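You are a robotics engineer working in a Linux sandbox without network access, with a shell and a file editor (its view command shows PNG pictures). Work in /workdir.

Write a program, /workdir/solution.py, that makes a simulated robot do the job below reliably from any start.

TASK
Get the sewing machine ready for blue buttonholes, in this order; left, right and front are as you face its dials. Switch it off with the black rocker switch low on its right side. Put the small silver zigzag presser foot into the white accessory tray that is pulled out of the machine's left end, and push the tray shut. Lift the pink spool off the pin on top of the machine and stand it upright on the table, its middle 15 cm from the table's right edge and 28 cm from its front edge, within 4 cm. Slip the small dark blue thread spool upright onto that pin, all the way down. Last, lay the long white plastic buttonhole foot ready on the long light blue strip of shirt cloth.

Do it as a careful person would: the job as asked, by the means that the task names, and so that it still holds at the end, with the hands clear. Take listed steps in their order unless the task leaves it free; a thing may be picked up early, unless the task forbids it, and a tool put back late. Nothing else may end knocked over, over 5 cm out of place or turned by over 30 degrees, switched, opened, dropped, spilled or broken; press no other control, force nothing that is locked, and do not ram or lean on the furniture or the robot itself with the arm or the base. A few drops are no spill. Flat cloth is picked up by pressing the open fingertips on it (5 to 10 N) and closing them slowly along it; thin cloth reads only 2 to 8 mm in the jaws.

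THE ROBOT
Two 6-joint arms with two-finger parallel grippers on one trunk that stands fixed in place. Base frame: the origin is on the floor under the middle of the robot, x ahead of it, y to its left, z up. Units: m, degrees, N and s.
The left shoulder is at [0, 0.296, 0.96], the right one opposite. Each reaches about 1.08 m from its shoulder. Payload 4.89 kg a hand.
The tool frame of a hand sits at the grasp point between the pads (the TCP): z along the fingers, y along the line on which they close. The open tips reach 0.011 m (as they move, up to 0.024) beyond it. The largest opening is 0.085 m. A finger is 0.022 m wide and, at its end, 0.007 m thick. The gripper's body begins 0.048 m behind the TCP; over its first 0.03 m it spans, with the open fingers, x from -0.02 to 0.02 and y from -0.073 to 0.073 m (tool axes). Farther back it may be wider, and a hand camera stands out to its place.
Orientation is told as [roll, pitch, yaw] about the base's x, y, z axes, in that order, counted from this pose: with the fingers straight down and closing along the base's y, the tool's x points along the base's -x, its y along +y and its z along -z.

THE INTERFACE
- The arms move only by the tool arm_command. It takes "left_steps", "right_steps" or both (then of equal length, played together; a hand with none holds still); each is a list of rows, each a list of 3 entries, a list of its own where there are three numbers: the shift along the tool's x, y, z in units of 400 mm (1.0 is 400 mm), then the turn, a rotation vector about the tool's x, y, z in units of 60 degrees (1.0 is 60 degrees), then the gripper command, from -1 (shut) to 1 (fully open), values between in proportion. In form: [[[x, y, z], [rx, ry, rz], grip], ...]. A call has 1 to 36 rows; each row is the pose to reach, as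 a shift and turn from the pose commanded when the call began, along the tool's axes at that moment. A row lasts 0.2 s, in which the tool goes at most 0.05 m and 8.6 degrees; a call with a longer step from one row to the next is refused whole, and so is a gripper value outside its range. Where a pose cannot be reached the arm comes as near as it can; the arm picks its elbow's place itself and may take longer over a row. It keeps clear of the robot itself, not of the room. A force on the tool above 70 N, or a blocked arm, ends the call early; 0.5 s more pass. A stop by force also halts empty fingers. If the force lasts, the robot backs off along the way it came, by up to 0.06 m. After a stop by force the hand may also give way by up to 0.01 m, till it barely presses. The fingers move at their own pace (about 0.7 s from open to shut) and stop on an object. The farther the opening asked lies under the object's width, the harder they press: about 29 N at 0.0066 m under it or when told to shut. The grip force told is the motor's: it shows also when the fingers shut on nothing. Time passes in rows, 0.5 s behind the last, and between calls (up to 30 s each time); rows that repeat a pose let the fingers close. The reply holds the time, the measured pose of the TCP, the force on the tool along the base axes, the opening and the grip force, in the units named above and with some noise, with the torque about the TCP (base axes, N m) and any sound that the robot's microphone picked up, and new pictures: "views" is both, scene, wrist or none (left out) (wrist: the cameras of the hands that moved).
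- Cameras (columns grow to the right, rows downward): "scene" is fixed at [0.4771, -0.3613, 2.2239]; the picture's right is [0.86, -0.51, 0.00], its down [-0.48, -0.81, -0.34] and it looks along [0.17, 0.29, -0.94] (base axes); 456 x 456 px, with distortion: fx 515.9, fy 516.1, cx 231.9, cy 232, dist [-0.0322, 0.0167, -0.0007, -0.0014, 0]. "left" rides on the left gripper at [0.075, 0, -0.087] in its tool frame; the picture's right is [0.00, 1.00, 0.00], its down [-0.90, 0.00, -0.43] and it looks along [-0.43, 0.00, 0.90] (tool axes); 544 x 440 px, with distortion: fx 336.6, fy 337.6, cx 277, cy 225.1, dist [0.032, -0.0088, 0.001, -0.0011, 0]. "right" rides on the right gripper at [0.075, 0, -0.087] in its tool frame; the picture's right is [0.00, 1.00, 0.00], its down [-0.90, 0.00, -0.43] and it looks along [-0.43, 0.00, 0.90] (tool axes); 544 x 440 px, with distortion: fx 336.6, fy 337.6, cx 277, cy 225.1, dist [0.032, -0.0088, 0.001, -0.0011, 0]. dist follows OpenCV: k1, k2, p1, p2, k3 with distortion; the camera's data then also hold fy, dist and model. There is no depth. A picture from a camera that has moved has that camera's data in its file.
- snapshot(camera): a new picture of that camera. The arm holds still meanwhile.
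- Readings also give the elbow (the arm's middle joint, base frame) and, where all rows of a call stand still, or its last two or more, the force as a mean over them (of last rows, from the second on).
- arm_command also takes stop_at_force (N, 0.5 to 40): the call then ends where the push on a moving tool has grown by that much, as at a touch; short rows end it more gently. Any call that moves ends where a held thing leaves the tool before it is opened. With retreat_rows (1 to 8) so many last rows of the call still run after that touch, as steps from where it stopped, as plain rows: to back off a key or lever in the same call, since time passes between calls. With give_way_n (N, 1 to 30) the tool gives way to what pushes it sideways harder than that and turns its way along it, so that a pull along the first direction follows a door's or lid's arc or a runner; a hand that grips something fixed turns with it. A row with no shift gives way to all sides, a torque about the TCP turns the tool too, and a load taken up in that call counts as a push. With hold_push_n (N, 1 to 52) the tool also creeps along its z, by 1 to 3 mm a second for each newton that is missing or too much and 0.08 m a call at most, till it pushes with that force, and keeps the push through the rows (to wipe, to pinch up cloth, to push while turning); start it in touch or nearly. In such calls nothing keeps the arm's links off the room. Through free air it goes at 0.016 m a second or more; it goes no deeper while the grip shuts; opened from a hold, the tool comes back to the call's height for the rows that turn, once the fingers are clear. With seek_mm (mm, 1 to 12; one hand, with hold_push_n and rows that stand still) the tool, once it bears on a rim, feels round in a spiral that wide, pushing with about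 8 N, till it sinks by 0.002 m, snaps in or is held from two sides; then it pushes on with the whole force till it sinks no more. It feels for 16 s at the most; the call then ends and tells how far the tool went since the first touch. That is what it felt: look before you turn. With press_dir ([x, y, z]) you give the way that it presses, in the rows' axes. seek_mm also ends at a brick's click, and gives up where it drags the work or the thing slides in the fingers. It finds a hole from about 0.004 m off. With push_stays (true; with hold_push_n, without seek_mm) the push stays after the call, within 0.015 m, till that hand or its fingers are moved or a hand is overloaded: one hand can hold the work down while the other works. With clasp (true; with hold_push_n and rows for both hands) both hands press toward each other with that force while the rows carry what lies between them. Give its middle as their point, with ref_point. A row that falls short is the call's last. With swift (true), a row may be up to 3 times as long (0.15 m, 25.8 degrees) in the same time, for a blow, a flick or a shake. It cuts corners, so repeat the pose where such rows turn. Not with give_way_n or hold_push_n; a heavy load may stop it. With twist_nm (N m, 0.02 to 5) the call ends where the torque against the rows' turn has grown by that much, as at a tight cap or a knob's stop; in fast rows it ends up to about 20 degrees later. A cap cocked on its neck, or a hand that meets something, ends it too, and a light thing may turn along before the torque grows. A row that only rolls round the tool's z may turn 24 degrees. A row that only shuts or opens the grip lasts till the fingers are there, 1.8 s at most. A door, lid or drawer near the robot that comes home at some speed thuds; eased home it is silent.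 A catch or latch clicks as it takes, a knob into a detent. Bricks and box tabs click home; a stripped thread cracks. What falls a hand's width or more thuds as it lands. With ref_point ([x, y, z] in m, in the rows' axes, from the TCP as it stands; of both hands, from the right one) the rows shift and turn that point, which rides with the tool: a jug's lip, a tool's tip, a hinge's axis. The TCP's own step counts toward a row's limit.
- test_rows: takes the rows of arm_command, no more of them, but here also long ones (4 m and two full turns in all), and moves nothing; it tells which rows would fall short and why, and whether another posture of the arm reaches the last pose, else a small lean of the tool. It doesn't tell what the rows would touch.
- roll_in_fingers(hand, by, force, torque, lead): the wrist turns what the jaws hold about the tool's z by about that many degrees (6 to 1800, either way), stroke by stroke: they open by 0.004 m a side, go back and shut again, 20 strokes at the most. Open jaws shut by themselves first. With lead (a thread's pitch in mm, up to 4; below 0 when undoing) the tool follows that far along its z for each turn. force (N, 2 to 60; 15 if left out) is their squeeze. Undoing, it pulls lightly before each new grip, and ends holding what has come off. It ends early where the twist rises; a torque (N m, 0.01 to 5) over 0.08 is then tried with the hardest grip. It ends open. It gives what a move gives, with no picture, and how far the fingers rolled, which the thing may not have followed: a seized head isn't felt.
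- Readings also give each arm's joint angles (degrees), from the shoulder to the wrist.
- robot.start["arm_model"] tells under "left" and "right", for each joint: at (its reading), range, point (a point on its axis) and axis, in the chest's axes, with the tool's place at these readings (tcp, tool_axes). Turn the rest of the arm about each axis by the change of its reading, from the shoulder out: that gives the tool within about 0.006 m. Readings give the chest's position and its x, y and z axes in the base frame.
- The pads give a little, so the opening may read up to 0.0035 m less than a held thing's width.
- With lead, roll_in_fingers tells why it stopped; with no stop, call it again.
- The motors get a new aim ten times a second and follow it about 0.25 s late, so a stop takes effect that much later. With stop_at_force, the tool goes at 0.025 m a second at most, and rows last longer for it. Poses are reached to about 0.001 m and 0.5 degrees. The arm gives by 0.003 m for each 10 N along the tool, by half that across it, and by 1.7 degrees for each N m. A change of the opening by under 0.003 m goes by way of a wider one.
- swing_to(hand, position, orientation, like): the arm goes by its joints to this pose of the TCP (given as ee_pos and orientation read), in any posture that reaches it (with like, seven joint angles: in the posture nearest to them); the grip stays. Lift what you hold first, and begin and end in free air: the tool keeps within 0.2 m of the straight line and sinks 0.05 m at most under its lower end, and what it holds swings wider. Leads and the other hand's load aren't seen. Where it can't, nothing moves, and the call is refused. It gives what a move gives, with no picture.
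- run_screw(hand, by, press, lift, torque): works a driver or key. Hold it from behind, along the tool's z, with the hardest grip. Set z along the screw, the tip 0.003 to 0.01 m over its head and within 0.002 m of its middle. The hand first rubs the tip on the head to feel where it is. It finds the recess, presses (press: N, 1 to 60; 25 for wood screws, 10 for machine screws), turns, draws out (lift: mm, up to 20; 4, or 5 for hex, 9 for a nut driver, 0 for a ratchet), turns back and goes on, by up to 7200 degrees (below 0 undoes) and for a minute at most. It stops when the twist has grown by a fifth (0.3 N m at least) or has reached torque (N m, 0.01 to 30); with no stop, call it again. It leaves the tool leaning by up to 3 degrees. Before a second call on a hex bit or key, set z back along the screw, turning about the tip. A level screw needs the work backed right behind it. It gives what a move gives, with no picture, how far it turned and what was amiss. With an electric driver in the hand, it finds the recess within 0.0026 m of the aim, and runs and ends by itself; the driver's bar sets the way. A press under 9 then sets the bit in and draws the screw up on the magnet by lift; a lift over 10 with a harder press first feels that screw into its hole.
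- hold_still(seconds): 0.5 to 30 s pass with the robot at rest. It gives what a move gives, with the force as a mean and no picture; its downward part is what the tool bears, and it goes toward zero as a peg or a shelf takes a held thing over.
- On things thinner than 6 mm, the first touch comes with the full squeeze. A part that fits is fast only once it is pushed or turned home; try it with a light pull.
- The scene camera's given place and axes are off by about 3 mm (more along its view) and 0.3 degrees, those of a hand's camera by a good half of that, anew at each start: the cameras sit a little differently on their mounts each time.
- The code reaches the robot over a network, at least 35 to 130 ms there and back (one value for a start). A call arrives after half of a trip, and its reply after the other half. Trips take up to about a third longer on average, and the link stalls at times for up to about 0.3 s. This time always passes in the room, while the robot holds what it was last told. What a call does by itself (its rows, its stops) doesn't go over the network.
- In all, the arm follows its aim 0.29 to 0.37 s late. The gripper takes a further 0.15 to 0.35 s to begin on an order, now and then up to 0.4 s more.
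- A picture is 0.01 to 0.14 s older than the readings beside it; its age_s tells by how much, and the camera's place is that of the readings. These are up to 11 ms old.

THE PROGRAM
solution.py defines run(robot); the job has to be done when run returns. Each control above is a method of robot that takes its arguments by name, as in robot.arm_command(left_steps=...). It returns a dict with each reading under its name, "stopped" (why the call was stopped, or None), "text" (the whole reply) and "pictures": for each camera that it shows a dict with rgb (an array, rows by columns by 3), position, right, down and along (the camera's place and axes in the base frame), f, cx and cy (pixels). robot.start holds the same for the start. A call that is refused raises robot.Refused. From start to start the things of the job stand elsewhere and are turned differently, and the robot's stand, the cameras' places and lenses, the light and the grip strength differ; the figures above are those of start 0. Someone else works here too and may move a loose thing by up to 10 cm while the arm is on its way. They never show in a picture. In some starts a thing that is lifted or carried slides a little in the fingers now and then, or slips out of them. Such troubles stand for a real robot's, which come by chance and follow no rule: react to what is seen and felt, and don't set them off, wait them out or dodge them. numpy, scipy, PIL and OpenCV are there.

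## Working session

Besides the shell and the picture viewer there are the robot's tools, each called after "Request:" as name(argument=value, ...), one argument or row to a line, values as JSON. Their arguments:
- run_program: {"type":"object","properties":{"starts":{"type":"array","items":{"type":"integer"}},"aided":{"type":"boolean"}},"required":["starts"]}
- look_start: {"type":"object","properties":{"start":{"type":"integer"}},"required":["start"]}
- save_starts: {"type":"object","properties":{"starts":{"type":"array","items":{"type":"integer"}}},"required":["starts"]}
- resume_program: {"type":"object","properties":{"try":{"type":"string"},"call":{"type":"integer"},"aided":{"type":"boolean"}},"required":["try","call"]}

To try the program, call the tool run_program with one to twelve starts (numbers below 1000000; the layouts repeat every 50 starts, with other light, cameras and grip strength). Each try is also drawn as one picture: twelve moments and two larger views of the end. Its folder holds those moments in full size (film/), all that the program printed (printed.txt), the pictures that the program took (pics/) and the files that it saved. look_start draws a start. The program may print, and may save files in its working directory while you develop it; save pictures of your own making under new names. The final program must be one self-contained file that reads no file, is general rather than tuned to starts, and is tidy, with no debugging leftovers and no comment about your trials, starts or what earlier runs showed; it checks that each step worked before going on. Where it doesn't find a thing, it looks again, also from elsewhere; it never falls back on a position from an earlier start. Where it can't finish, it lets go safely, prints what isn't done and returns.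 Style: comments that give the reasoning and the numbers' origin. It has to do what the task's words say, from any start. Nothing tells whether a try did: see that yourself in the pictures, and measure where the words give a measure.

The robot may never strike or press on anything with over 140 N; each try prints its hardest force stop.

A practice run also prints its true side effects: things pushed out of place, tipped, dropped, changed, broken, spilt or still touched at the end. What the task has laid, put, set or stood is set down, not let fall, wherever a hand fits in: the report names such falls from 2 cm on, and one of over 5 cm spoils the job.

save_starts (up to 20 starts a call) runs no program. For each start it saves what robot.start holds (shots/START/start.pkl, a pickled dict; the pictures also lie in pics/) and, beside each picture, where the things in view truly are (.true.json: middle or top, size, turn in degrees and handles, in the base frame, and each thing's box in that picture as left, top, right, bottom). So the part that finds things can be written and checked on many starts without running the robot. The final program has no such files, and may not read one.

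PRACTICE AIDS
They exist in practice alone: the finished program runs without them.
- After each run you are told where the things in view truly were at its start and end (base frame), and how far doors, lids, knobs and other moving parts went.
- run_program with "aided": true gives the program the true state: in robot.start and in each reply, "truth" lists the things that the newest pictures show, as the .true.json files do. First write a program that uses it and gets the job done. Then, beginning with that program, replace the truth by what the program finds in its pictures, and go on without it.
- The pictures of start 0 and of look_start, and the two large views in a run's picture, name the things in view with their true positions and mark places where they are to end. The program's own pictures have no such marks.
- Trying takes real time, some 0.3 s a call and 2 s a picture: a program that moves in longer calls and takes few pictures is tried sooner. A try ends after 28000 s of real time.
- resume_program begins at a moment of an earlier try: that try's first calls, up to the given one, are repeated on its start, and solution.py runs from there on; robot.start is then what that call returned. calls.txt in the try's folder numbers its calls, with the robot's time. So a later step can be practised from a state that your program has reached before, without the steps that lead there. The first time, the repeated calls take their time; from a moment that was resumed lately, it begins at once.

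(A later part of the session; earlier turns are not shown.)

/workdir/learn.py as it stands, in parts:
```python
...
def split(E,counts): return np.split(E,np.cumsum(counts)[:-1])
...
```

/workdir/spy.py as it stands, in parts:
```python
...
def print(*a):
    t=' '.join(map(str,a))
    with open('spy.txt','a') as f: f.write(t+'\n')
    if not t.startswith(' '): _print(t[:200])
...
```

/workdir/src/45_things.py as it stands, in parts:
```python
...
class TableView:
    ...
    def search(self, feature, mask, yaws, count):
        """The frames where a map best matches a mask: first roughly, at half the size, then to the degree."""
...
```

Request:
run_program(
  starts=[115,150,117,118,119,120,122,123,124,125,126,127],
)

```text
start 115: the program ran to its end; ended at 414 s after 216 calls; force stops 0; side effects: none; picture: runs/032_start115/film.png
truly, at the start (base frame, m): power switch middle [0.824, -0.099, 0.818], turned to 12.0 degrees (shut -12.0, open 12.0); zigzag presser foot middle [0.562, 0.251, 0.763], turned 158.0 degrees; accessory tray top [0.829, 0.262, 0.782], turned -90.0 degrees; accessory tray middle [0.821, 0.304, 0.812], slid to 0.1 (shut 0.0, open 0.1); thread spool middle [0.87, -0.026, 1.081], turned -59.0 degrees; table right end top [0.685, 0.09, 0.76], turned -90.0 degrees; thread spool middle [0.643, -0.004, 0.787], turned 142.0 degrees; white buttonhole foot middle [0.595, 0.121, 0.764], turned 121.0 degrees; shirt placket strip middle [0.432, 0.115, 0.761]
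truly, at the end (base frame, m): accessory tray middle [0.821, 0.204, 0.812], slid to 0.0 (shut 0.0, open 0.1); thread spool middle [0.655, 0.064, 0.787], turned -26.0 degrees; table right end top [0.685, 0.09, 0.76], turned -90.0 degrees; thread spool middle [0.869, -0.025, 1.081], turned 77.0 degrees; white buttonhole foot middle [0.435, 0.125, 0.765], turned 176.0 degrees; shirt placket strip middle [0.433, 0.115, 0.761]
truly, parts that move: power switch turns from -12 (shut) to 12 (open) degrees: 12 at the start, -12 to 12 on the way, -12 at the end; accessory tray slides from 0 (shut) to 100 (open) mm: 100 at the start, -0 to 100 on the way, 0 at the end; winder spindle turns from 0 (shut) to 360 (open) degrees: -0 at the start, -0 to -0 on the way, -0 at the end; bobbin winder slides from 0 (shut) to 10 (open) mm: 0 at the start, 0 to 0 on the way, 0 at the end; stitch dial turns from -100 (shut) to 100 (open) degrees: -60 at the start, -60 to -60 on the way, -60 at the end; thread tension dial turns from -50 (shut) to 50 (open) degrees: -0 at the start, -0 to -0 on the way, 0 at the end; hand wheel turns from 0 (shut) to 360 (open) degrees: 0 at the start, 0 to 0 on the way, 0 at the end; stitch length dial turns from -90 (shut) to 90 (open) degrees: 45 at the start, 45 to 45 on the way, 45 at the end
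Trouble: the zigzag foot slipped out of the fingers.
Trouble: the buttonhole foot slipped out of the fingers.
All steps are done.

start 150: the program ran to its end; ended at 368 s after 182 calls; force stops 0; side effects: none; picture: runs/032_start150/film.png
truly, at the start (base frame, m): zigzag presser foot middle [0.812, 0.082, 0.763], turned 63.0 degrees; accessory tray top [0.979, 0.112, 0.782], turned -90.0 degrees; accessory tray middle [0.971, 0.153, 0.812], slid to 0.1 (shut 0.0, open 0.1); thread spool middle [1.02, -0.176, 1.081], turned -59.0 degrees; table right end top [0.835, -0.06, 0.76], turned -90.0 degrees; thread spool middle [0.811, -0.159, 0.787], turned 156.0 degrees; spool pin top [1.02, -0.176, 1.054], turned -90.0 degrees; white buttonhole foot middle [0.755, -0.005, 0.764], turned -44.0 degrees; shirt placket strip middle [0.582, -0.035, 0.761]
truly, at the end (base frame, m): power switch middle [0.974, -0.249, 0.818], turned to -12.0 degrees (shut -12.0, open 12.0); accessory tray middle [0.971, 0.053, 0.812], slid to 0.0 (shut 0.0, open 0.1); thread spool middle [0.779, -0.092, 0.787], turned -59.0 degrees; table right end top [0.835, -0.06, 0.76], turned -90.0 degrees; thread spool middle [1.019, -0.176, 1.081], turned 89.0 degrees; spool pin top [1.02, -0.176, 1.054], turned -90.0 degrees; white buttonhole foot middle [0.581, -0.045, 0.765], turned -4.0 degrees; shirt placket strip middle [0.583, -0.035, 0.761]
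truly, parts that move: accessory tray slides from 0 (shut) to 100 (open) mm: 100 at the start, -0 to 100 on the way, 0 at the end; power switch turns from -12 (shut) to 12 (open) degrees: 12 at the start, -12 to 12 on the way, -12 at the end; winder spindle turns from 0 (shut) to 360 (open) degrees: -0 at the start, -0 to -0 on the way, 0 at the end; bobbin winder slides from 0 (shut) to 10 (open) mm: 0 at the start, 0 to 0 on the way, 0 at the end; stitch dial turns from -100 (shut) to 100 (open) degrees: -60 at the start, -60 to -60 on the way, -60 at the end; thread tension dial turns from -50 (shut) to 50 (open) degrees: -0 at the start, -0 to -0 on the way, -0 at the end; hand wheel turns from 0 (shut) to 360 (open) degrees: 0 at the start, 0 to 0 on the way, 0 at the end; stitch length dial turns from -90 (shut) to 90 (open) degrees: 45 at the start, 45 to 45 on the way, 45 at the end
All steps are done.

start 117: the program ran to its end; ended at 406 s after 195 calls; force stops 0; side effects: none; picture: runs/032_start117/film.png
truly, at the start (base frame, m): power switch middle [0.824, -0.099, 0.818], turned to 12.0 degrees (shut -12.0, open 12.0); zigzag presser foot middle [0.536, 0.249, 0.763], turned -145.0 degrees; accessory tray top [0.829, 0.262, 0.782], turned -90.0 degrees; accessory tray middle [0.821, 0.304, 0.812], slid to 0.1 (shut 0.0, open 0.1); thread spool middle [0.87, -0.026, 1.081], turned -59.0 degrees; table right end top [0.685, 0.09, 0.76], turned -90.0 degrees; thread spool middle [0.548, -0.01, 0.787], turned 6.0 degrees; spool pin top [0.87, -0.026, 1.054], turned -90.0 degrees; white buttonhole foot middle [0.609, 0.179, 0.764], turned 85.0 degrees; shirt placket strip middle [0.432, 0.115, 0.761]
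truly, at the end (base frame, m): power switch middle [0.824, -0.099, 0.818], turned to -12.0 degrees (shut -12.0, open 12.0); accessory tray middle [0.821, 0.204, 0.812], slid to 0.0 (shut 0.0, open 0.1); thread spool middle [0.635, 0.052, 0.787], turned -55.0 degrees; table right end top [0.685, 0.09, 0.76], turned -90.0 degrees; thread spool middle [0.869, -0.027, 1.081], turned -60.0 degrees; spool pin top [0.87, -0.026, 1.054], turned -90.0 degrees; white buttonhole foot middle [0.431, 0.105, 0.765], turned -4.0 degrees; shirt placket strip middle [0.432, 0.115, 0.761]
truly, parts that move: power switch turns from -12 (shut) to 12 (open) degrees: 12 at the start, -12 to 12 on the way, -12 at the end; accessory tray slides from 0 (shut) to 100 (open) mm: 100 at the start, -0 to 100 on the way, 0 at the end; winder spindle turns from 0 (shut) to 360 (open) degrees: -0 at the start, -0 to -0 on the way, 0 at the end; bobbin winder slides from 0 (shut) to 10 (open) mm: 0 at the start, 0 to 0 on the way, 0 at the end; stitch dial turns from -100 (shut) to 100 (open) degrees: -60 at the start, -60 to -60 on the way, -60 at the end; thread tension dial turns from -50 (shut) to 50 (open) degrees: -0 at the start, -0 to -0 on the way, 0 at the end; hand wheel turns from 0 (shut) to 360 (open) degrees: 0 at the start, 0 to 0 on the way, 0 at the end; stitch length dial turns from -90 (shut) to 90 (open) degrees: 45 at the start, 45 to 45 on the way, 45 at the end
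Trouble: the fingers missed the buttonhole foot.
All steps are done.

start 118: the program ran to its end; ended at 550 s after 264 calls; force stops 0; side effects: none; picture: runs/032_start118/film.png
truly, at the start (base frame, m): power switch middle [0.924, -0.099, 0.818], turned to 12.0 degrees (shut -12.0, open 12.0); zigzag presser foot middle [0.71, 0.235, 0.763], turned 42.0 degrees; accessory tray top [0.929, 0.262, 0.782], turned -90.0 degrees; accessory tray middle [0.921, 0.303, 0.812], slid to 0.1 (shut 0.0, open 0.1); thread spool middle [0.97, -0.026, 1.081], turned -59.0 degrees; table right end top [0.785, 0.09, 0.76], turned -90.0 degrees; thread spool middle [0.67, 0.003, 0.787], turned 154.0 degrees; white buttonhole foot middle [0.752, 0.156, 0.764], turned 94.0 degrees; shirt placket strip middle [0.532, 0.115, 0.761]
truly, at the end (base frame, m): accessory tray middle [0.921, 0.204, 0.812], slid to 0.0 (shut 0.0, open 0.1); thread spool middle [0.735, 0.05, 0.787], turned -60.0 degrees; table right end top [0.785, 0.09, 0.76], turned -90.0 degrees; thread spool middle [0.969, -0.026, 1.081], turned 116.0 degrees; white buttonhole foot middle [0.53, 0.105, 0.765], turned -4.0 degrees; shirt placket strip middle [0.532, 0.115, 0.761]
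truly, parts that move: power switch turns from -12 (shut) to 12 (open) degrees: 12 at the start, -12 to 12 on the way, -12 at the end; accessory tray slides from 0 (shut) to 100 (open) mm: 100 at the start, -0 to 100 on the way, 0 at the end; winder spindle turns from 0 (shut) to 360 (open) degrees: -0 at the start, -0 to -0 on the way, 0 at the end; bobbin winder slides from 0 (shut) to 10 (open) mm: 0 at the start, 0 to 0 on the way, 0 at the end; stitch dial turns from -100 (shut) to 100 (open) degrees: -60 at the start, -60 to -60 on the way, -60 at the end; thread tension dial turns from -50 (shut) to 50 (open) degrees: -0 at the start, -0 to -0 on the way, -0 at the end; hand wheel turns from 0 (shut) to 360 (open) degrees: 0 at the start, 0 to 0 on the way, 0 at the end; stitch length dial turns from -90 (shut) to 90 (open) degrees: 45 at the start, 45 to 45 on the way, 45 at the end
Trouble: the blue spool slipped out of the fingers.
Trouble: the buttonhole foot slipped out of the fingers.
Trouble: the buttonhole foot slipped out of the fingers.
All steps are done.

start 119: the program ran to its end; ended at 366 s after 177 calls; force stops 0; side effects: none; picture: runs/032_start119/film.png
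truly, at the start (base frame, m): power switch middle [0.724, -0.199, 0.818], turned to 12.0 degrees (shut -12.0, open 12.0); zigzag presser foot middle [0.482, 0.106, 0.763], turned -32.0 degrees; accessory tray top [0.729, 0.162, 0.782], turned -90.0 degrees; accessory tray middle [0.721, 0.204, 0.812], slid to 0.1 (shut 0.0, open 0.1); thread spool middle [0.77, -0.126, 1.081], turned -59.0 degrees; table right end top [0.585, -0.01, 0.76], turned -90.0 degrees; thread spool middle [0.414, -0.059, 0.787], turned 134.0 degrees; spool pin top [0.77, -0.126, 1.054], turned -90.0 degrees; white buttonhole foot middle [0.556, 0.037, 0.764], turned 143.0 degrees; shirt placket strip middle [0.332, 0.015, 0.761]; winder spindle middle [0.726, -0.156, 1.06], turned to -0.0 degrees (shut 0.0, open 360.0); bobbin winder middle [0.726, -0.149, 1.056], slid to 0.0 (shut 0.0, open 0.01); stitch dial middle [0.681, -0.146, 1.0], turned to -60.0 degrees (shut -100.0, open 100.0); hand wheel middle [0.747, -0.209, 0.998], turned to 0.0 degrees (shut 0.0, open 360.0); thread tension dial middle [0.684, 0.013, 1.008], turned to -0.0 degrees (shut -50.0, open 50.0); stitch length dial middle [0.681, -0.146, 0.928], turned to 45.0 degrees (shut -90.0, open 90.0)
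truly, at the end (base frame, m): power switch middle [0.724, -0.199, 0.818], turned to -12.0 degrees (shut -12.0, open 12.0); accessory tray middle [0.721, 0.104, 0.812], slid to 0.0 (shut 0.0, open 0.1); thread spool middle [0.544, -0.072, 0.787], turned -60.0 degrees; table right end top [0.585, -0.01, 0.76], turned -90.0 degrees; thread spool middle [0.769, -0.125, 1.081], turned 54.0 degrees; white buttonhole foot middle [0.335, 0.025, 0.765], turned 176.0 degrees; shirt placket strip middle [0.332, 0.015, 0.761]; winder spindle middle [0.726, -0.156, 1.06], turned to -0.0 degrees (shut 0.0, open 360.0); stitch dial middle [0.681, -0.146, 1.0], turned to -60.0 degrees (shut -100.0, open 100.0); bobbin winder middle [0.726, -0.149, 1.056], slid to 0.0 (shut 0.0, open 0.01); hand wheel middle [0.747, -0.209, 0.998], turned to 0.0 degrees (shut 0.0, open 360.0)
truly, parts that move: power switch turns from -12 (shut) to 12 (open) degrees: 12 at the start, -12 to 12 on the way, -12 at the end; accessory tray slides from 0 (shut) to 100 (open) mm: 100 at the start, -0 to 100 on the way, 0 at the end; winder spindle turns from 0 (shut) to 360 (open) degrees: -0 at the start, -0 to -0 on the way, -0 at the end; bobbin winder slides from 0 (shut) to 10 (open) mm: 0 at the start, 0 to 0 on the way, 0 at the end; stitch dial turns from -100 (shut) to 100 (open) degrees: -60 at the start, -60 to -60 on the way, -60 at the end; hand wheel turns from 0 (shut) to 360 (open) degrees: 0 at the start, 0 to 0 on the way, 0 at the end; thread tension dial turns from -50 (shut) to 50 (open) degrees: -0 at the start, -0 to -0 on the way, -0 at the end; stitch length dial turns from -90 (shut) to 90 (open) degrees: 45 at the start, 45 to 45 on the way, 45 at the end
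All steps are done.

start 120: the program ran to its end; ended at 336 s after 178 calls; force stops 0; side effects: none; picture: runs/032_start120/film.png
truly, at the start (base frame, m): power switch middle [0.724, -0.299, 0.818], turned to 12.0 degrees (shut -12.0, open 12.0); zigzag presser foot middle [0.447, 0.061, 0.763], turned -154.0 degrees; accessory tray top [0.729, 0.062, 0.782], turned -90.0 degrees; accessory tray middle [0.721, 0.104, 0.812], slid to 0.1 (shut 0.0, open 0.1); thread spool middle [0.77, -0.226, 1.081], turned -59.0 degrees; table right end top [0.585, -0.11, 0.76], turned -90.0 degrees; thread spool middle [0.471, -0.209, 0.787], turned 111.0 degrees; spool pin top [0.77, -0.226, 1.054], turned -90.0 degrees; white buttonhole foot middle [0.552, -0.028, 0.764], turned -18.0 degrees; shirt placket strip middle [0.332, -0.085, 0.761]; winder spindle middle [0.726, -0.256, 1.06], turned to -0.0 degrees (shut 0.0, open 360.0); bobbin winder middle [0.726, -0.249, 1.056], slid to 0.0 (shut 0.0, open 0.01); stitch dial middle [0.681, -0.246, 1.0], turned to -60.0 degrees (shut -100.0, open 100.0); thread tension dial middle [0.684, -0.087, 1.008], turned to -0.0 degrees (shut -50.0, open 50.0); reverse key middle [0.687, -0.025, 0.972], slid to -0.0 (shut 0.0, open 0.003)
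truly, at the end (base frame, m): power switch middle [0.724, -0.299, 0.818], turned to -12.0 degrees (shut -12.0, open 12.0); accessory tray middle [0.721, 0.004, 0.812], slid to 0.0 (shut 0.0, open 0.1); thread spool middle [0.537, -0.149, 0.787], turned -59.0 degrees; table right end top [0.585, -0.11, 0.76], turned -90.0 degrees; thread spool middle [0.769, -0.226, 1.081], turned 42.0 degrees; spool pin top [0.77, -0.226, 1.054], turned -90.0 degrees; white buttonhole foot middle [0.33, -0.095, 0.765], turned -4.0 degrees; shirt placket strip middle [0.332, -0.085, 0.761]; winder spindle middle [0.726, -0.256, 1.06], turned to 0.0 degrees (shut 0.0, open 360.0); stitch dial middle [0.681, -0.246, 1.0], turned to -60.0 degrees (shut -100.0, open 100.0); bobbin winder middle [0.726, -0.249, 1.056], slid to 0.0 (shut 0.0, open 0.01); hand wheel middle [0.747, -0.309, 0.998], turned to 0.0 degrees (shut 0.0, open 360.0); stitch length dial middle [0.681, -0.246, 0.928], turned to 45.0 degrees (shut -90.0, open 90.0)
truly, parts that move: power switch turns from -12 (shut) to 12 (open) degrees: 12 at the start, -12 to 12 on the way, -12 at the end; accessory tray slides from 0 (shut) to 100 (open) mm: 100 at the start, -0 to 100 on the way, 0 at the end; winder spindle turns from 0 (shut) to 360 (open) degrees: -0 at the start, -0 to -0 on the way, 0 at the end; bobbin winder slides from 0 (shut) to 10 (open) mm: 0 at the start, 0 to 0 on the way, 0 at the end; stitch dial turns from -100 (shut) to 100 (open) degrees: -60 at the start, -60 to -60 on the way, -60 at the end; thread tension dial turns from -50 (shut) to 50 (open) degrees: -0 at the start, -0 to -0 on the way, 0 at the end; reverse key slides from 0 (shut) to 3 (open) mm: -0 at the start, -0 to -0 on the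 way, -0 at the end; thread take-up lever turns from 0 (shut) to 48 (open) degrees: 0 at the start, 0 to 0 on the way, 0 at the end
All steps are done.

start 122: the program ran to its end; ended at 437 s after 213 calls; force stops 0; side effects: none; picture: runs/032_start122/film.png
truly, at the start (base frame, m): power switch middle [0.824, -0.149, 0.818], turned to 12.0 degrees (shut -12.0, open 12.0); zigzag presser foot middle [0.701, 0.124, 0.763], turned -170.0 degrees; accessory tray top [0.829, 0.212, 0.782], turned -90.0 degrees; accessory tray middle [0.821, 0.254, 0.812], slid to 0.1 (shut 0.0, open 0.1); thread spool middle [0.87, -0.076, 1.081], turned -59.0 degrees; table right end top [0.685, 0.04, 0.76], turned -90.0 degrees; thread spool middle [0.577, -0.032, 0.787], turned 135.0 degrees; white buttonhole foot middle [0.624, 0.098, 0.764], turned 55.0 degrees; shirt placket strip middle [0.432, 0.065, 0.761]
truly, at the end (base frame, m): power switch middle [0.824, -0.149, 0.818], turned to -12.0 degrees (shut -12.0, open 12.0); accessory tray middle [0.821, 0.154, 0.812], slid to 0.0 (shut 0.0, open 0.1); thread spool middle [0.651, -0.001, 0.787], turned -62.0 degrees; table right end top [0.685, 0.04, 0.76], turned -90.0 degrees; thread spool middle [0.871, -0.077, 1.081], turned 61.0 degrees; spool pin top [0.87, -0.076, 1.054], turned -90.0 degrees; white buttonhole foot middle [0.429, 0.055, 0.765], turned -4.0 degrees; shirt placket strip middle [0.432, 0.065, 0.761]
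truly, parts that move: power switch turns from -12 (shut) to 12 (open) degrees: 12 at the start, -12 to 12 on the way, -12 at the end; accessory tray slides from 0 (shut) to 100 (open) mm: 100 at the start, -0 to 100 on the way, 0 at the end; winder spindle turns from 0 (shut) to 360 (open) degrees: -0 at the start, -0 to -0 on the way, -0 at the end; bobbin winder slides from 0 (shut) to 10 (open) mm: 0 at the start, 0 to 0 on the way, 0 at the end; stitch dial turns from -100 (shut) to 100 (open) degrees: -60 at the start, -60 to -60 on the way, -60 at the end; thread tension dial turns from -50 (shut) to 50 (open) degrees: -0 at the start, -0 to -0 on the way, -0 at the end; hand wheel turns from 0 (shut) to 360 (open) degrees: 0 at the start, 0 to 0 on the way, 0 at the end; stitch length dial turns from -90 (shut) to 90 (open) degrees: 45 at the start, 45 to 45 on the way, 45 at the end
Trouble: the zigzag foot slipped out of the fingers.
Trouble: the fingers missed the buttonhole foot.
All steps are done.

start 123: the program ran to its end; ended at 350 s after 178 calls; force stops 0; side effects: none; picture: runs/032_start123/film.png
truly, at the start (base frame, m): power switch middle [0.774, -0.149, 0.818], turned to 12.0 degrees (shut -12.0, open 12.0); zigzag presser foot middle [0.596, 0.221, 0.763], turned 80.0 degrees; accessory tray top [0.779, 0.212, 0.782], turned -90.0 degrees; accessory tray middle [0.771, 0.254, 0.812], slid to 0.1 (shut 0.0, open 0.1); thread spool middle [0.82, -0.076, 1.081], turned -59.0 degrees; table right end top [0.635, 0.04, 0.76], turned -90.0 degrees; thread spool middle [0.545, -0.051, 0.787], turned 130.0 degrees; white buttonhole foot middle [0.55, 0.051, 0.764], turned -98.0 degrees; shirt placket strip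 middle [0.382, 0.065, 0.761]; reverse key middle [0.737, 0.125, 0.972], slid to -0.0 (shut 0.0, open 0.003); thread tension dial middle [0.734, 0.063, 1.008], turned to -0.0 degrees (shut -50.0, open 50.0); start and stop key middle [0.737, 0.125, 0.946], slid to -0.0 (shut 0.0, open 0.003); stitch dial middle [0.731, -0.096, 1.0], turned to -60.0 degrees (shut -100.0, open 100.0)
truly, at the end (base frame, m): accessory tray middle [0.771, 0.154, 0.812], slid to 0.0 (shut 0.0, open 0.1); thread spool middle [0.593, -0.013, 0.787], turned -60.0 degrees; table right end top [0.635, 0.04, 0.76], turned -90.0 degrees; thread spool middle [0.819, -0.075, 1.081], turned 61.0 degrees; white buttonhole foot middle [0.385, 0.073, 0.765], turned 176.0 degrees; shirt placket strip middle [0.382, 0.065, 0.761]
truly, parts that move: power switch turns from -12 (shut) to 12 (open) degrees: 12 at the start, -12 to 12 on the way, -12 at the end; accessory tray slides from 0 (shut) to 100 (open) mm: 100 at the start, -0 to 100 on the way, 0 at the end; reverse key slides from 0 (shut) to 3 (open) mm: -0 at the start, -0 to -0 on the way, -0 at the end; thread tension dial turns from -50 (shut) to 50 (open) degrees: -0 at the start, -0 to -0 on the way, 0 at the end; start and stop key slides from 0 (shut) to 3 (open) mm: -0 at the start, -0 to -0 on the way, -0 at the end; stitch dial turns from -100 (shut) to 100 (open) degrees: -60 at the start, -60 to -60 on the way, -60 at the end; winder spindle turns from 0 (shut) to 360 (open) degrees: -0 at the start, -0 to -0 on the way, -0 at the end; bobbin winder slides from 0 (shut) to 10 (open) mm: 0 at the start, 0 to 0 on the way, 0 at the end
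All steps are done.

start 124: the program ran to its end; ended at 341 s after 176 calls; force stops 0; side effects: none; picture: runs/032_start124/film.png
truly, at the start (base frame, m): power switch middle [0.724, 0.001, 0.818], turned to 12.0 degrees (shut -12.0, open 12.0); zigzag presser foot middle [0.416, 0.279, 0.763], turned -157.0 degrees; accessory tray top [0.729, 0.362, 0.782], turned -90.0 degrees; accessory tray middle [0.721, 0.404, 0.812], slid to 0.1 (shut 0.0, open 0.1); thread spool middle [0.77, 0.074, 1.081], turned -59.0 degrees; table right end top [0.585, 0.19, 0.76], turned -90.0 degrees; thread spool middle [0.563, 0.089, 0.787], turned -7.0 degrees; spool pin top [0.77, 0.074, 1.054], turned -90.0 degrees; white buttonhole foot middle [0.499, 0.231, 0.764], turned -95.0 degrees; shirt placket strip middle [0.332, 0.215, 0.761]; winder spindle middle [0.726, 0.044, 1.06], turned to -0.0 degrees (shut 0.0, open 360.0); stitch dial middle [0.681, 0.054, 1.0], turned to -60.0 degrees (shut -100.0, open 100.0); bobbin winder middle [0.726, 0.051, 1.056], slid to 0.0 (shut 0.0, open 0.01); hand wheel middle [0.747, -0.009, 0.998], turned to 0.0 degrees (shut 0.0, open 360.0)
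truly, at the end (base frame, m): power switch middle [0.724, 0.001, 0.818], turned to -12.0 degrees (shut -12.0, open 12.0); accessory tray middle [0.721, 0.304, 0.812], slid to 0.0 (shut 0.0, open 0.1); thread spool middle [0.51, 0.148, 0.787], turned -58.0 degrees; table right end top [0.585, 0.19, 0.76], turned -90.0 degrees; thread spool middle [0.77, 0.074, 1.081], turned -57.0 degrees; white buttonhole foot middle [0.335, 0.221, 0.765], turned 176.0 degrees; shirt placket strip middle [0.332, 0.215, 0.761]; thread tension dial middle [0.684, 0.213, 1.008], turned to -0.0 degrees (shut -50.0, open 50.0)
truly, parts that move: power switch turns from -12 (shut) to 12 (open) degrees: 12 at the start, -12 to 12 on the way, -12 at the end; accessory tray slides from 0 (shut) to 100 (open) mm: 100 at the start, -0 to 100 on the way, 0 at the end; winder spindle turns from 0 (shut) to 360 (open) degrees: -0 at the start, -0 to -0 on the way, 0 at the end; stitch dial turns from -100 (shut) to 100 (open) degrees: -60 at the start, -60 to -60 on the way, -60 at the end; bobbin winder slides from 0 (shut) to 10 (open) mm: 0 at the start, 0 to 0 on the way, 0 at the end; hand wheel turns from 0 (shut) to 360 (open) degrees: 0 at the start, 0 to 0 on the way, 0 at the end; thread tension dial turns from -50 (shut) to 50 (open) degrees: -0 at the start, -0 to -0 on the way, -0 at the end; reverse key slides from 0 (shut) to 3 (open) mm: -0 at the start, -0 to -0 on the way, -0 at the end
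All steps are done.

start 125: the program ran to its end; ended at 407 s after 188 calls; force stops 0; side effects: none; picture: runs/032_start125/film.png
truly, at the start (base frame, m): power switch middle [0.974, -0.249, 0.818], turned to 12.0 degrees (shut -12.0, open 12.0); zigzag presser foot middle [0.778, 0.033, 0.763], turned 6.0 degrees; accessory tray top [0.979, 0.112, 0.782], turned -90.0 degrees; accessory tray middle [0.971, 0.153, 0.812], slid to 0.1 (shut 0.0, open 0.1); thread spool middle [1.02, -0.176, 1.081], turned -59.0 degrees; table right end top [0.835, -0.06, 0.76], turned -90.0 degrees; thread spool middle [0.776, -0.161, 0.787], turned -35.0 degrees; spool pin top [1.02, -0.176, 1.054], turned -90.0 degrees; white buttonhole foot middle [0.756, -0.02, 0.764], turned 82.0 degrees; shirt placket strip middle [0.582, -0.035, 0.761]
truly, at the end (base frame, m): power switch middle [0.974, -0.249, 0.818], turned to -12.0 degrees (shut -12.0, open 12.0); accessory tray middle [0.971, 0.053, 0.812], slid to 0.0 (shut 0.0, open 0.1); thread spool middle [0.789, -0.091, 0.787], turned -9.0 degrees; table right end top [0.835, -0.06, 0.76], turned -90.0 degrees; thread spool middle [1.018, -0.176, 1.081], turned -95.0 degrees; spool pin top [1.02, -0.176, 1.054], turned -90.0 degrees; white buttonhole foot middle [0.586, -0.026, 0.765], turned 176.0 degrees; shirt placket strip middle [0.582, -0.035, 0.761]
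truly, parts that move: power switch turns from -12 (shut) to 12 (open) degrees: 12 at the start, -12 to 12 on the way, -12 at the end; accessory tray slides from 0 (shut) to 100 (open) mm: 100 at the start, -0 to 100 on the way, 0 at the end; winder spindle turns from 0 (shut) to 360 (open) degrees: -0 at the start, -0 to -0 on the way, -0 at the end; bobbin winder slides from 0 (shut) to 10 (open) mm: 0 at the start, 0 to 0 on the way, 0 at the end; stitch dial turns from -100 (shut) to 100 (open) degrees: -60 at the start, -60 to -60 on the way, -60 at the end; thread tension dial turns from -50 (shut) to 50 (open) degrees: -0 at the start, -0 to -0 on the way, -0 at the end; hand wheel turns from 0 (shut) to 360 (open) degrees: 0 at the start, 0 to 0 on the way, 0 at the end; stitch length dial turns from -90 (shut) to 90 (open) degrees: 45 at the start, 45 to 45 on the way, 45 at the end
Trouble: the fingers missed the zigzag foot.
All steps are done.

start 126: the program ran to its end; ended at 1439 s after 641 calls; force stops 0; side effects: spool blue tipped; picture: runs/032_start126/film.png
truly, at the start (base frame, m): power switch middle [0.924, -0.199, 0.818], turned to 12.0 degrees (shut -12.0, open 12.0); zigzag presser foot middle [0.66, 0.179, 0.763], turned -92.0 degrees; accessory tray top [0.929, 0.162, 0.782], turned -90.0 degrees; accessory tray middle [0.921, 0.204, 0.812], slid to 0.1 (shut 0.0, open 0.1); thread spool middle [0.97, -0.126, 1.081], turned -59.0 degrees; table right end top [0.785, -0.01, 0.76], turned -90.0 degrees; thread spool middle [0.609, -0.063, 0.787], turned -58.0 degrees; spool pin top [0.97, -0.126, 1.054], turned -90.0 degrees; white buttonhole foot middle [0.738, 0.113, 0.764], turned 0.0 degrees; shirt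 placket strip middle [0.532, 0.015, 0.761]
truly, at the end (base frame, m): power switch middle [0.924, -0.199, 0.818], turned to -12.0 degrees (shut -12.0, open 12.0); accessory tray middle [0.921, 0.104, 0.812], slid to 0.0 (shut 0.0, open 0.1); thread spool middle [0.732, -0.052, 0.787], turned -64.0 degrees; table right end top [0.785, -0.01, 0.76], turned -90.0 degrees; thread spool middle [1.097, -0.123, 0.776], turned -175.0 degrees; spool pin top [0.97, -0.126, 1.054], turned -90.0 degrees; white buttonhole foot middle [0.738, 0.113, 0.764], turned 0.0 degrees; shirt placket strip middle [0.532, 0.015, 0.761]
truly, parts that move: power switch turns from -12 (shut) to 12 (open) degrees: 12 at the start, -12 to 12 on the way, -12 at the end; accessory tray slides from 0 (shut) to 100 (open) mm: 100 at the start, -0 to 100 on the way, 0 at the end; winder spindle turns from 0 (shut) to 360 (open) degrees: -0 at the start, -0 to 7 on the way, 7 at the end; bobbin winder slides from 0 (shut) to 10 (open) mm: 0 at the start, 0 to 0 on the way, 0 at the end; stitch dial turns from -100 (shut) to 100 (open) degrees: -60 at the start, -60 to -60 on the way, -60 at the end; thread tension dial turns from -50 (shut) to 50 (open) degrees: -0 at the start, -0 to -0 on the way, -0 at the end; hand wheel turns from 0 (shut) to 360 (open) degrees: 0 at the start, 0 to 0 on the way, 0 at the end; stitch length dial turns from -90 (shut) to 90 (open) degrees: 45 at the start, 45 to 45 on the way, 45 at the end
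Trouble: the zigzag foot slipped out of the fingers.
Trouble: the blue spool slipped out of the fingers.
Trouble: the blue spool is nowhere to be seen on the table.
Trouble: the blue spool is nowhere to be seen on the table.
Trouble: the blue spool is nowhere to be seen on the table.
Trouble: the blue spool is nowhere to be seen on the table.
Trouble: the blue spool is nowhere to be seen on the table.
Trouble: the blue spool is nowhere to be seen on the table.
Trouble: the blue spool is nowhere to be seen on the table.
Stopped: the blue spool is nowhere to be seen on the table. Not done: slipping the blue spool onto the pin; laying the buttonhole foot on the strip; seeing that the pink spool still stands on its plac

start 127: the program ran to its end; ended at 428 s after 194 calls; force stops 0; side effects: none; picture: runs/032_start127/film.png
truly, at the start (base frame, m): power switch middle [0.974, -0.249, 0.818], turned to 12.0 degrees (shut -12.0, open 12.0); zigzag presser foot middle [0.859, 0.122, 0.763], turned 150.0 degrees; accessory tray top [0.979, 0.112, 0.782], turned -90.0 degrees; accessory tray middle [0.971, 0.153, 0.812], slid to 0.1 (shut 0.0, open 0.1); thread spool middle [1.02, -0.176, 1.081], turned -59.0 degrees; table right end top [0.835, -0.06, 0.76], turned -90.0 degrees; thread spool middle [0.706, -0.148, 0.787], turned 62.0 degrees; spool pin top [1.02, -0.176, 1.054], turned -90.0 degrees; white buttonhole foot middle [0.814, 0.018, 0.764], turned 15.0 degrees; shirt placket strip middle [0.582, -0.035, 0.761]
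truly, at the end (base frame, m): power switch middle [0.974, -0.249, 0.818], turned to -12.0 degrees (shut -12.0, open 12.0); accessory tray middle [0.971, 0.053, 0.812], slid to 0.0 (shut 0.0, open 0.1); thread spool middle [0.784, -0.099, 0.787], turned -58.0 degrees; table right end top [0.835, -0.06, 0.76], turned -90.0 degrees; thread spool middle [1.019, -0.176, 1.081], turned 2.0 degrees; spool pin top [1.02, -0.176, 1.054], turned -90.0 degrees; white buttonhole foot middle [0.582, -0.044, 0.765], turned -4.0 degrees; shirt placket strip middle [0.582, -0.035, 0.761]
truly, parts that move: power switch turns from -12 (shut) to 12 (open) degrees: 12 at the start, -12 to 12 on the way, -12 at the end; accessory tray slides from 0 (shut) to 100 (open) mm: 100 at the start, -0 to 100 on the way, 0 at the end; winder spindle turns from 0 (shut) to 360 (open) degrees: -0 at the start, -0 to -0 on the way, -0 at the end; bobbin winder slides from 0 (shut) to 10 (open) mm: 0 at the start, 0 to 0 on the way, 0 at the end; stitch dial turns from -100 (shut) to 100 (open) degrees: -60 at the start, -60 to -60 on the way, -60 at the end; thread tension dial turns from -50 (shut) to 50 (open) degrees: -0 at the start, -0 to -0 on the way, -0 at the end; hand wheel turns from 0 (shut) to 360 (open) degrees: 0 at the start, 0 to 0 on the way, 0 at the end; stitch length dial turns from -90 (shut) to 90 (open) degrees: 45 at the start, 45 to 45 on the way, 45 at the end
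All steps are done.
```

```bash
cd /workdir; sed 's/  */ /g' runs/032_start126/spy.txt | grep -v snapshot | grep -B16 -A10 "blue spool slipped" | cut -c1-170; echo; grep -h -B1 "slipped out" runs/02[3-9]*/spy.txt runs/03[12]*/spy.txt | grep -v "^--" | paste - - | sed 's/  */ /g; s/stopped in row \([0-9]*\) ([a-z]* hand):/row \1/' | awk '{print $3,$4,$7,$(NF-8),$(NF-9),$(NF-7),$(NF-6)}' | sort -k4 | tail -40
```

```text
 132 278.6 r 2 [0.5758, -0.0612, 0.9596] [0.0, -10.0, -0.3] F [-0.4, -0.2, 0.8] w 0.0852 find
 = note blue [ 0.6085 -0.0631] -0 | butt [0.7369 0.1125] -91 | clot - | pink [ 0.7311 -0.0523] -0 1.6s
 135 285.9 r 17 [0.6127, -0.0937, 0.8804] [0.1, 52.1, -80.0] F [-0.3, 0.2, 0.6] w 0.0852 take_spool
 = note blue [ 0.6085 -0.0623] -0 | butt [0.7389 0.1134] -90 | clot - | pink [ 0.7318 -0.0516] -0 1.4s
 137 288.9 r 1 [0.6127, -0.0937, 0.8805] [0.2, 52.1, -79.9] F [0.3, -0.5, 0.1] w 0.0463 grip_spool
 138 290.2 r 3 [0.6098, -0.069, 0.848] [0.1, 52.1, -79.9] F [-0.2, 0.3, 0.7] w 0.0463 grip_spool
 139 293.0 r 10 stop=2.5 [0.6097, -0.07, 0.8025] [0.2, 52.1, -79.9] F [0.0, -0.5, 0.3] w 0.0463 grip_spool
 141 294.3 r 2 [0.6097, -0.07, 0.8026] [0.2, 52.1, -79.9] F [0.4, -0.1, 0.3] w 0.0463 grip_spool
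 142 296.6 r 1 [0.6097, -0.07, 0.8021] [0.0, 51.9, -80.0] F [0.1, 0.7, 0.1] w 0.029 shut_on_spool
 143 297.7 r 2 [0.6101, -0.0692, 0.8202] [0.1, 51.9, -80.0] F [-0.2, 0.1, -1.0] w 0.029 take_spool
 144 307.8 r 12 [0.6949, -0.0152, 0.8203] [0.3, 51.9, -144.7] F [1.1, 0.1, -0.1] w 0.029 mount_blue_spool
 145 309.5 r 5 [0.7807, 0.0396, 0.8187] [0.2, 51.9, -144.7] F [0.1, -0.7, -0.1] w 0.029 mount_blue_spool
 146 312.3 r 10 [0.7824, 0.0397, 1.1095] [0.2, 51.9, -144.7] F [0.7, -0.2, -0.2] w 0.0286 mount_blue_spool
 147 314.6 r 8 [0.9305, -0.0978, 1.1061] [0.2, 52.0, -144.7] F [0.2, -0.9, 0.4] w 0.0278 mount_blue_spool
 148 316.0 r 3 [0.9279, -0.0996, 1.1627] [0.2, 51.9, -144.7] F [0.3, 0.6, 0.1] w 0.0278 mount_blue_spool
 149 317.3 r 3 [0.9627, -0.1301, 1.1651] [0.2, 51.9, -144.7] F [0.0, -0.1, 0.1] w 0.0011 mount_blue_spool
Trouble: the blue spool slipped out of the fingers.
 150 319.4 r 1 [0.9636, -0.13, 1.1645] [0.2, 51.9, -144.7] F [-0.3, 0.3, 0.2] w 0.0852 heard: thud spool_on_pin
 152 321.5 r 2 [0.9432, -0.1444, 1.1746] [0.2, 52.0, -144.7] F [-0.3, -0.9, -0.3] w 0.0852 spool_on_pin
 153 322.6 r 2 [0.9428, -0.144, 1.1755] [0.2, 51.9, -144.7] F [0.4, 0.0, -0.2] w 0.0852 spool_on_pin
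 155 324.2 r 2 [0.9236, -0.1571, 1.1929] [-0.4, 52.3, -145.7] F [-0.5, 0.1, -1.3] w 0.0852 spool_on_pin
 158 331.1 r 23 [0.8625, -0.054, 1.2285] [6.0, -29.6, -9.2] F [-1.1, -0.6, -0.1] w 0.0852 take_off_machine
 159 332.3 r 2 [0.8549, -0.05, 1.2319] [0.3, -29.8, -0.4] F [0.1, 0.2, 0.5] w 0.0852 take_off_machine
 162 335.8 r 7 [0.8671, -0.0931, 1.233] [0.0, -30.0, 29.9] F [-0.3, -0.3, 1.1] w 0.0852 take_off_machine
 165 343.5 r 22 [0.823, -0.1235, 1.1214] [-18.3, 44.9, 156.8] F [-0.5, -0.1, -0.6] w 0.0852 find
 166 346.0 r 9 [0.8062, -0.1285, 0.8906] [0.0, 49.9, -180.0] F [-0.4, 0.1, 0.2] w 0.0852 find
 = note blue - | butt - | clot - | pink - 2.0s

l 10 0.8016] Trouble: lay_buttonhole_foot the buttonhole
l 2 0.8014] Trouble: lay_buttonhole_foot the buttonhole
l 2 0.8014] Trouble: lay_buttonhole_foot the buttonhole
l 5 0.8004] Trouble: lay_buttonhole_foot the buttonhole
l 5 0.8009] Trouble: lay_buttonhole_foot the buttonhole
l 6 0.8033] Trouble: lay_buttonhole_foot the buttonhole
l 6 0.804] Trouble: lay_buttonhole_foot the buttonhole
l 7 0.8026] Trouble: lay_buttonhole_foot the buttonhole
l 9 0.8025] Trouble: lay_buttonhole_foot the buttonhole
r 6 0.8011] Trouble: lay_buttonhole_foot the buttonhole
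r 2 0.8733] Trouble: measure_held the pink
r 19 1.0316] Trouble: mount_blue_spool the blue
r 3 1.1651] Trouble: mount_blue_spool the blue
r 3 1.1654] Trouble: mount_blue_spool the blue
r 18 1.2349] Trouble: stand_spool the pink
l 10 0.8025] Trouble: stow_zigzag_foot the zigzag
l 13 1.062] Trouble: stow_zigzag_foot the zigzag
l 14 0.8891] Trouble: stow_zigzag_foot the zigzag
l 4 0.8513] Trouble: stow_zigzag_foot the zigzag
l 4 0.8531] Trouble: stow_zigzag_foot the zigzag
l 4 0.853] Trouble: stow_zigzag_foot the zigzag
l 4 0.8547] Trouble: stow_zigzag_foot the zigzag
l 5 0.883] Trouble: stow_zigzag_foot the zigzag
l 7 0.8013] Trouble: stow_zigzag_foot the zigzag
l 7 0.8616] Trouble: stow_zigzag_foot the zigzag
```

View /workdir/runs/032_start126/film.png

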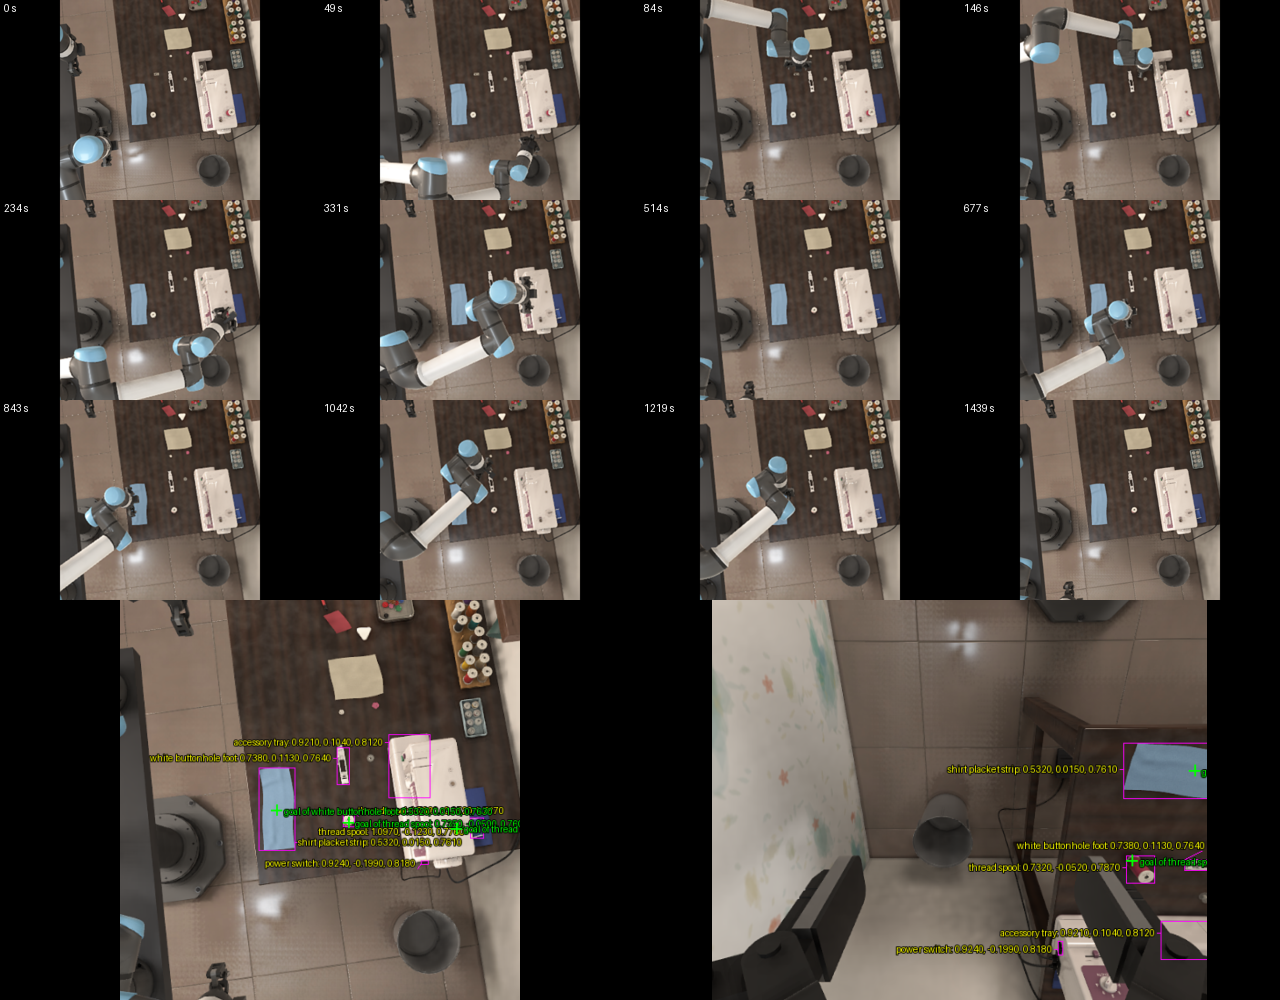

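```bash
cd /workdir; sed 's/  */ /g' runs/032_start118/spy.txt | grep -v snapshot | grep -B8 -A22 "blue spool slipped" | cut -c1-170; python3 - <<'P'
import glob,re
for f in sorted(glob.glob('runs/02[3-9]*/spy.txt')+glob.glob('runs/03[12]*/spy.txt')):
    seq=None
    for l in open(f):
        m=re.search(r' w ([\d.]+)',l)
        if m and 'shut_on_spool' in l: seq=[]; t0=float(l.split()[1])
        if seq is not None and m:
            w=float(m.group(1))
            if w>.04 or w<.01:
                ws=[s[1] for s in seq]
                if seq and (w<.01 or max(ws)-min(ws)>.0005):
                    ch=[s for a,s in zip([(0,0)]+seq,seq) if abs(s[1]-a[1])>.0002]
                    print(f[5:17],ch,'LOST at %.0f'%(float(l.split()[1])-t0) if w<.01 else '')
                seq=None
            else: seq.append((round(float(l.split()[1])-t0),w))
P
```

```text
 118 231.3 r 2 [0.6724, -0.0044, 0.8025] [-0.3, 51.9, -70.4] F [-0.5, -0.6, 0.4] w 0.0465 grip_spool
 119 233.2 r 1 [0.6724, -0.0044, 0.8025] [-0.3, 51.9, -70.4] F [-0.8, -0.7, -0.4] w 0.0281 shut_on_spool
 120 234.4 r 2 [0.6712, -0.0047, 0.8199] [-0.3, 51.9, -70.4] F [0.0, 0.7, 0.2] w 0.0281 take_spool
 121 248.1 r 7 [0.6904, 0.1021, 0.8202] [0.2, 52.2, -104.8] F [-0.2, 0.2, -0.3] w 0.0281 mount_blue_spool
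 122 250.2 r 7 [0.7811, 0.1384, 0.8212] [0.1, 52.0, -139.8] F [0.0, 0.4, -0.9] w 0.0281 mount_blue_spool
 123 252.9 r 10 [0.7815, 0.1374, 1.1077] [0.0, 52.0, -139.8] F [0.1, -0.1, -0.2] w 0.0281 mount_blue_spool
 124 255.2 r 8 [0.9294, -0.0002, 1.1073] [0.0, 52.0, -139.8] F [0.2, 0.7, -0.1] w 0.0281 mount_blue_spool
 125 256.5 r 3 [0.9295, 0.0002, 1.1654] [0.0, 52.0, -139.8] F [-0.5, 0.3, -0.1] w 0.0 mount_blue_spool
Trouble: the blue spool slipped out of the fingers.
 126 258.6 r 1 [0.9296, 0.0002, 1.1652] [0.0, 52.0, -139.8] F [-0.9, 0.3, 0.3] w 0.0851 spool_on_pin
 128 260.9 r 3 [0.9443, -0.046, 1.1747] [0.0, 52.0, -139.8] F [0.1, 0.0, -0.1] w 0.0851 spool_on_pin
 129 262.0 r 2 [0.9443, -0.0459, 1.1748] [0.0, 52.0, -139.8] F [-0.3, -1.0, 0.5] w 0.0851 spool_on_pin
 131 263.3 r 2 [0.9258, -0.0609, 1.1927] [0.0, 52.1, -139.9] F [1.0, -0.1, -1.1] w 0.0851 spool_on_pin
 134 270.4 r 22 [0.8789, -0.0025, 1.1749] [22.5, -42.3, -8.8] F [-0.6, 0.1, -0.8] w 0.0851 take_off_machine
 135 275.4 r 21 [0.8162, 0.0401, 1.1776] [-38.9, 31.1, 127.6] F [-0.2, -0.2, -0.8] w 0.0851 take_off_machine
 136 277.5 r 7 [0.7947, 0.0493, 1.1814] [0.1, 49.9, -179.8] F [-0.3, -0.3, -0.3] w 0.0851 take_off_machine
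 139 282.3 r 6 [0.884, 0.006, 1.1688] [0.1, 35.3, 180.0] F [-0.3, -0.3, -0.5] w 0.0851 grip_from_above
 141 283.9 r 1 [0.884, 0.0059, 1.1688] [0.1, 35.3, 180.0] F [0.4, 0.6, 0.4] w 0.0462 grip_from_above
 142 285.1 r 2 [0.9044, 0.0049, 1.1411] [0.0, 34.8, 179.9] F [0.0, 0.4, -0.6] w 0.0462 grip_from_above
 143 288.2 r 12 stop=2.5 [0.9303, 0.005, 1.1036] [0.0, 34.8, 179.9] F [0.9, -0.3, 0.4] w 0.0462 grip_from_above
 144 290.4 r 1 [0.9303, 0.0049, 1.1038] [-0.1, 34.9, 179.9] F [0.2, 0.1, 0.7] w 0.0292 shut_on_spool
 145 291.4 r 2 [0.9296, 0.0053, 1.1215] [0.0, 34.8, 179.9] F [-0.3, -0.3, -0.2] w 0.0292 shift_spool
 147 297.6 r 15 [0.6541, -0.021, 0.8886] [-0.1, 34.9, 179.9] F [0.7, 0.9, -0.4] w 0.0284 lay_aside
 148 299.1 r 4 [0.6545, -0.021, 0.8274] [0.0, 34.8, 179.9] F [0.0, 0.4, 0.3] w 0.0284 lay_aside
 149 302.5 r 20 stop=2.5 [0.6538, -0.0203, 0.8109] [-0.1, 34.8, 179.9] F [-0.3, 0.1, 0.9] w 0.0284 TOUCH lay_aside
 150 303.8 r 1 [0.6538, -0.0204, 0.8108] [-0.1, 34.8, 179.9] F [0.6, 0.8, 1.2] w 0.0463 lay_aside
 151 305.3 r 4 [0.6085, -0.02, 0.8756] [-0.1, 34.9, 179.9] F [-0.3, 0.4, -1.5] w 0.0463 lay_aside
 152 306.9 r 1 [0.6085, -0.02, 0.8758] [-0.1, 34.9, 179.9] F [-0.2, 1.3, 0.1] w 0.085 find
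 154 310.2 r 5 [0.5279, -0.0207, 0.9149] [-0.1, 40.3, -179.9] F [0.5, -1.0, -1.6] w 0.085 find
 = note blue [ 0.6591 -0.0211] 0 | butt [0.7514 0.1572] 4 | clot - | pink [0.7357 0.0491] 0 1.5s
 157 314.7 r 2 [0.5267, -0.0214, 0.9135] [-0.1, 40.3, -179.9] F [0.4, -0.9, -0.2] w 0.085 find
023_start4/s [(0, 0.0281), (17, 0.0285), (21, 0.0339)] 
025_start73/ [(0, 0.0289), (13, 0.0283)] 
025_start74/ [(0, 0.0283), (11, 0.0136)] LOST at 12
025_start74/ [(0, 0.0285), (2, 0.028)] 
026_start109 [(0, 0.0296), (12, 0.0283)] 
026_start78/ [(0, 0.0284)] LOST at 8
027_start28/ [(0, 0.0292), (9, 0.0285)] 
027_start28/ [(0, 0.0288)] LOST at 9
027_start4/s [(0, 0.0289), (3, 0.0282)] 
028_start70/ [(0, 0.0289), (10, 0.0283)] 
029_start106 [(0, 0.0286), (23, 0.028)] 
029_start95/ [(0, 0.028)] LOST at 6
029_start98/ [(0, 0.0288), (10, 0.0281)] 
031_start113 [(0, 0.0289), (36, 0.0283)] 
031_start116 [(0, 0.029), (3, 0.0285)] 
032_start118 [(0, 0.0281)] LOST at 23
032_start118 [(0, 0.0292), (7, 0.0284)] 
032_start126 [(0, 0.029), (16, 0.0286), (18, 0.0278)] LOST at 21
```

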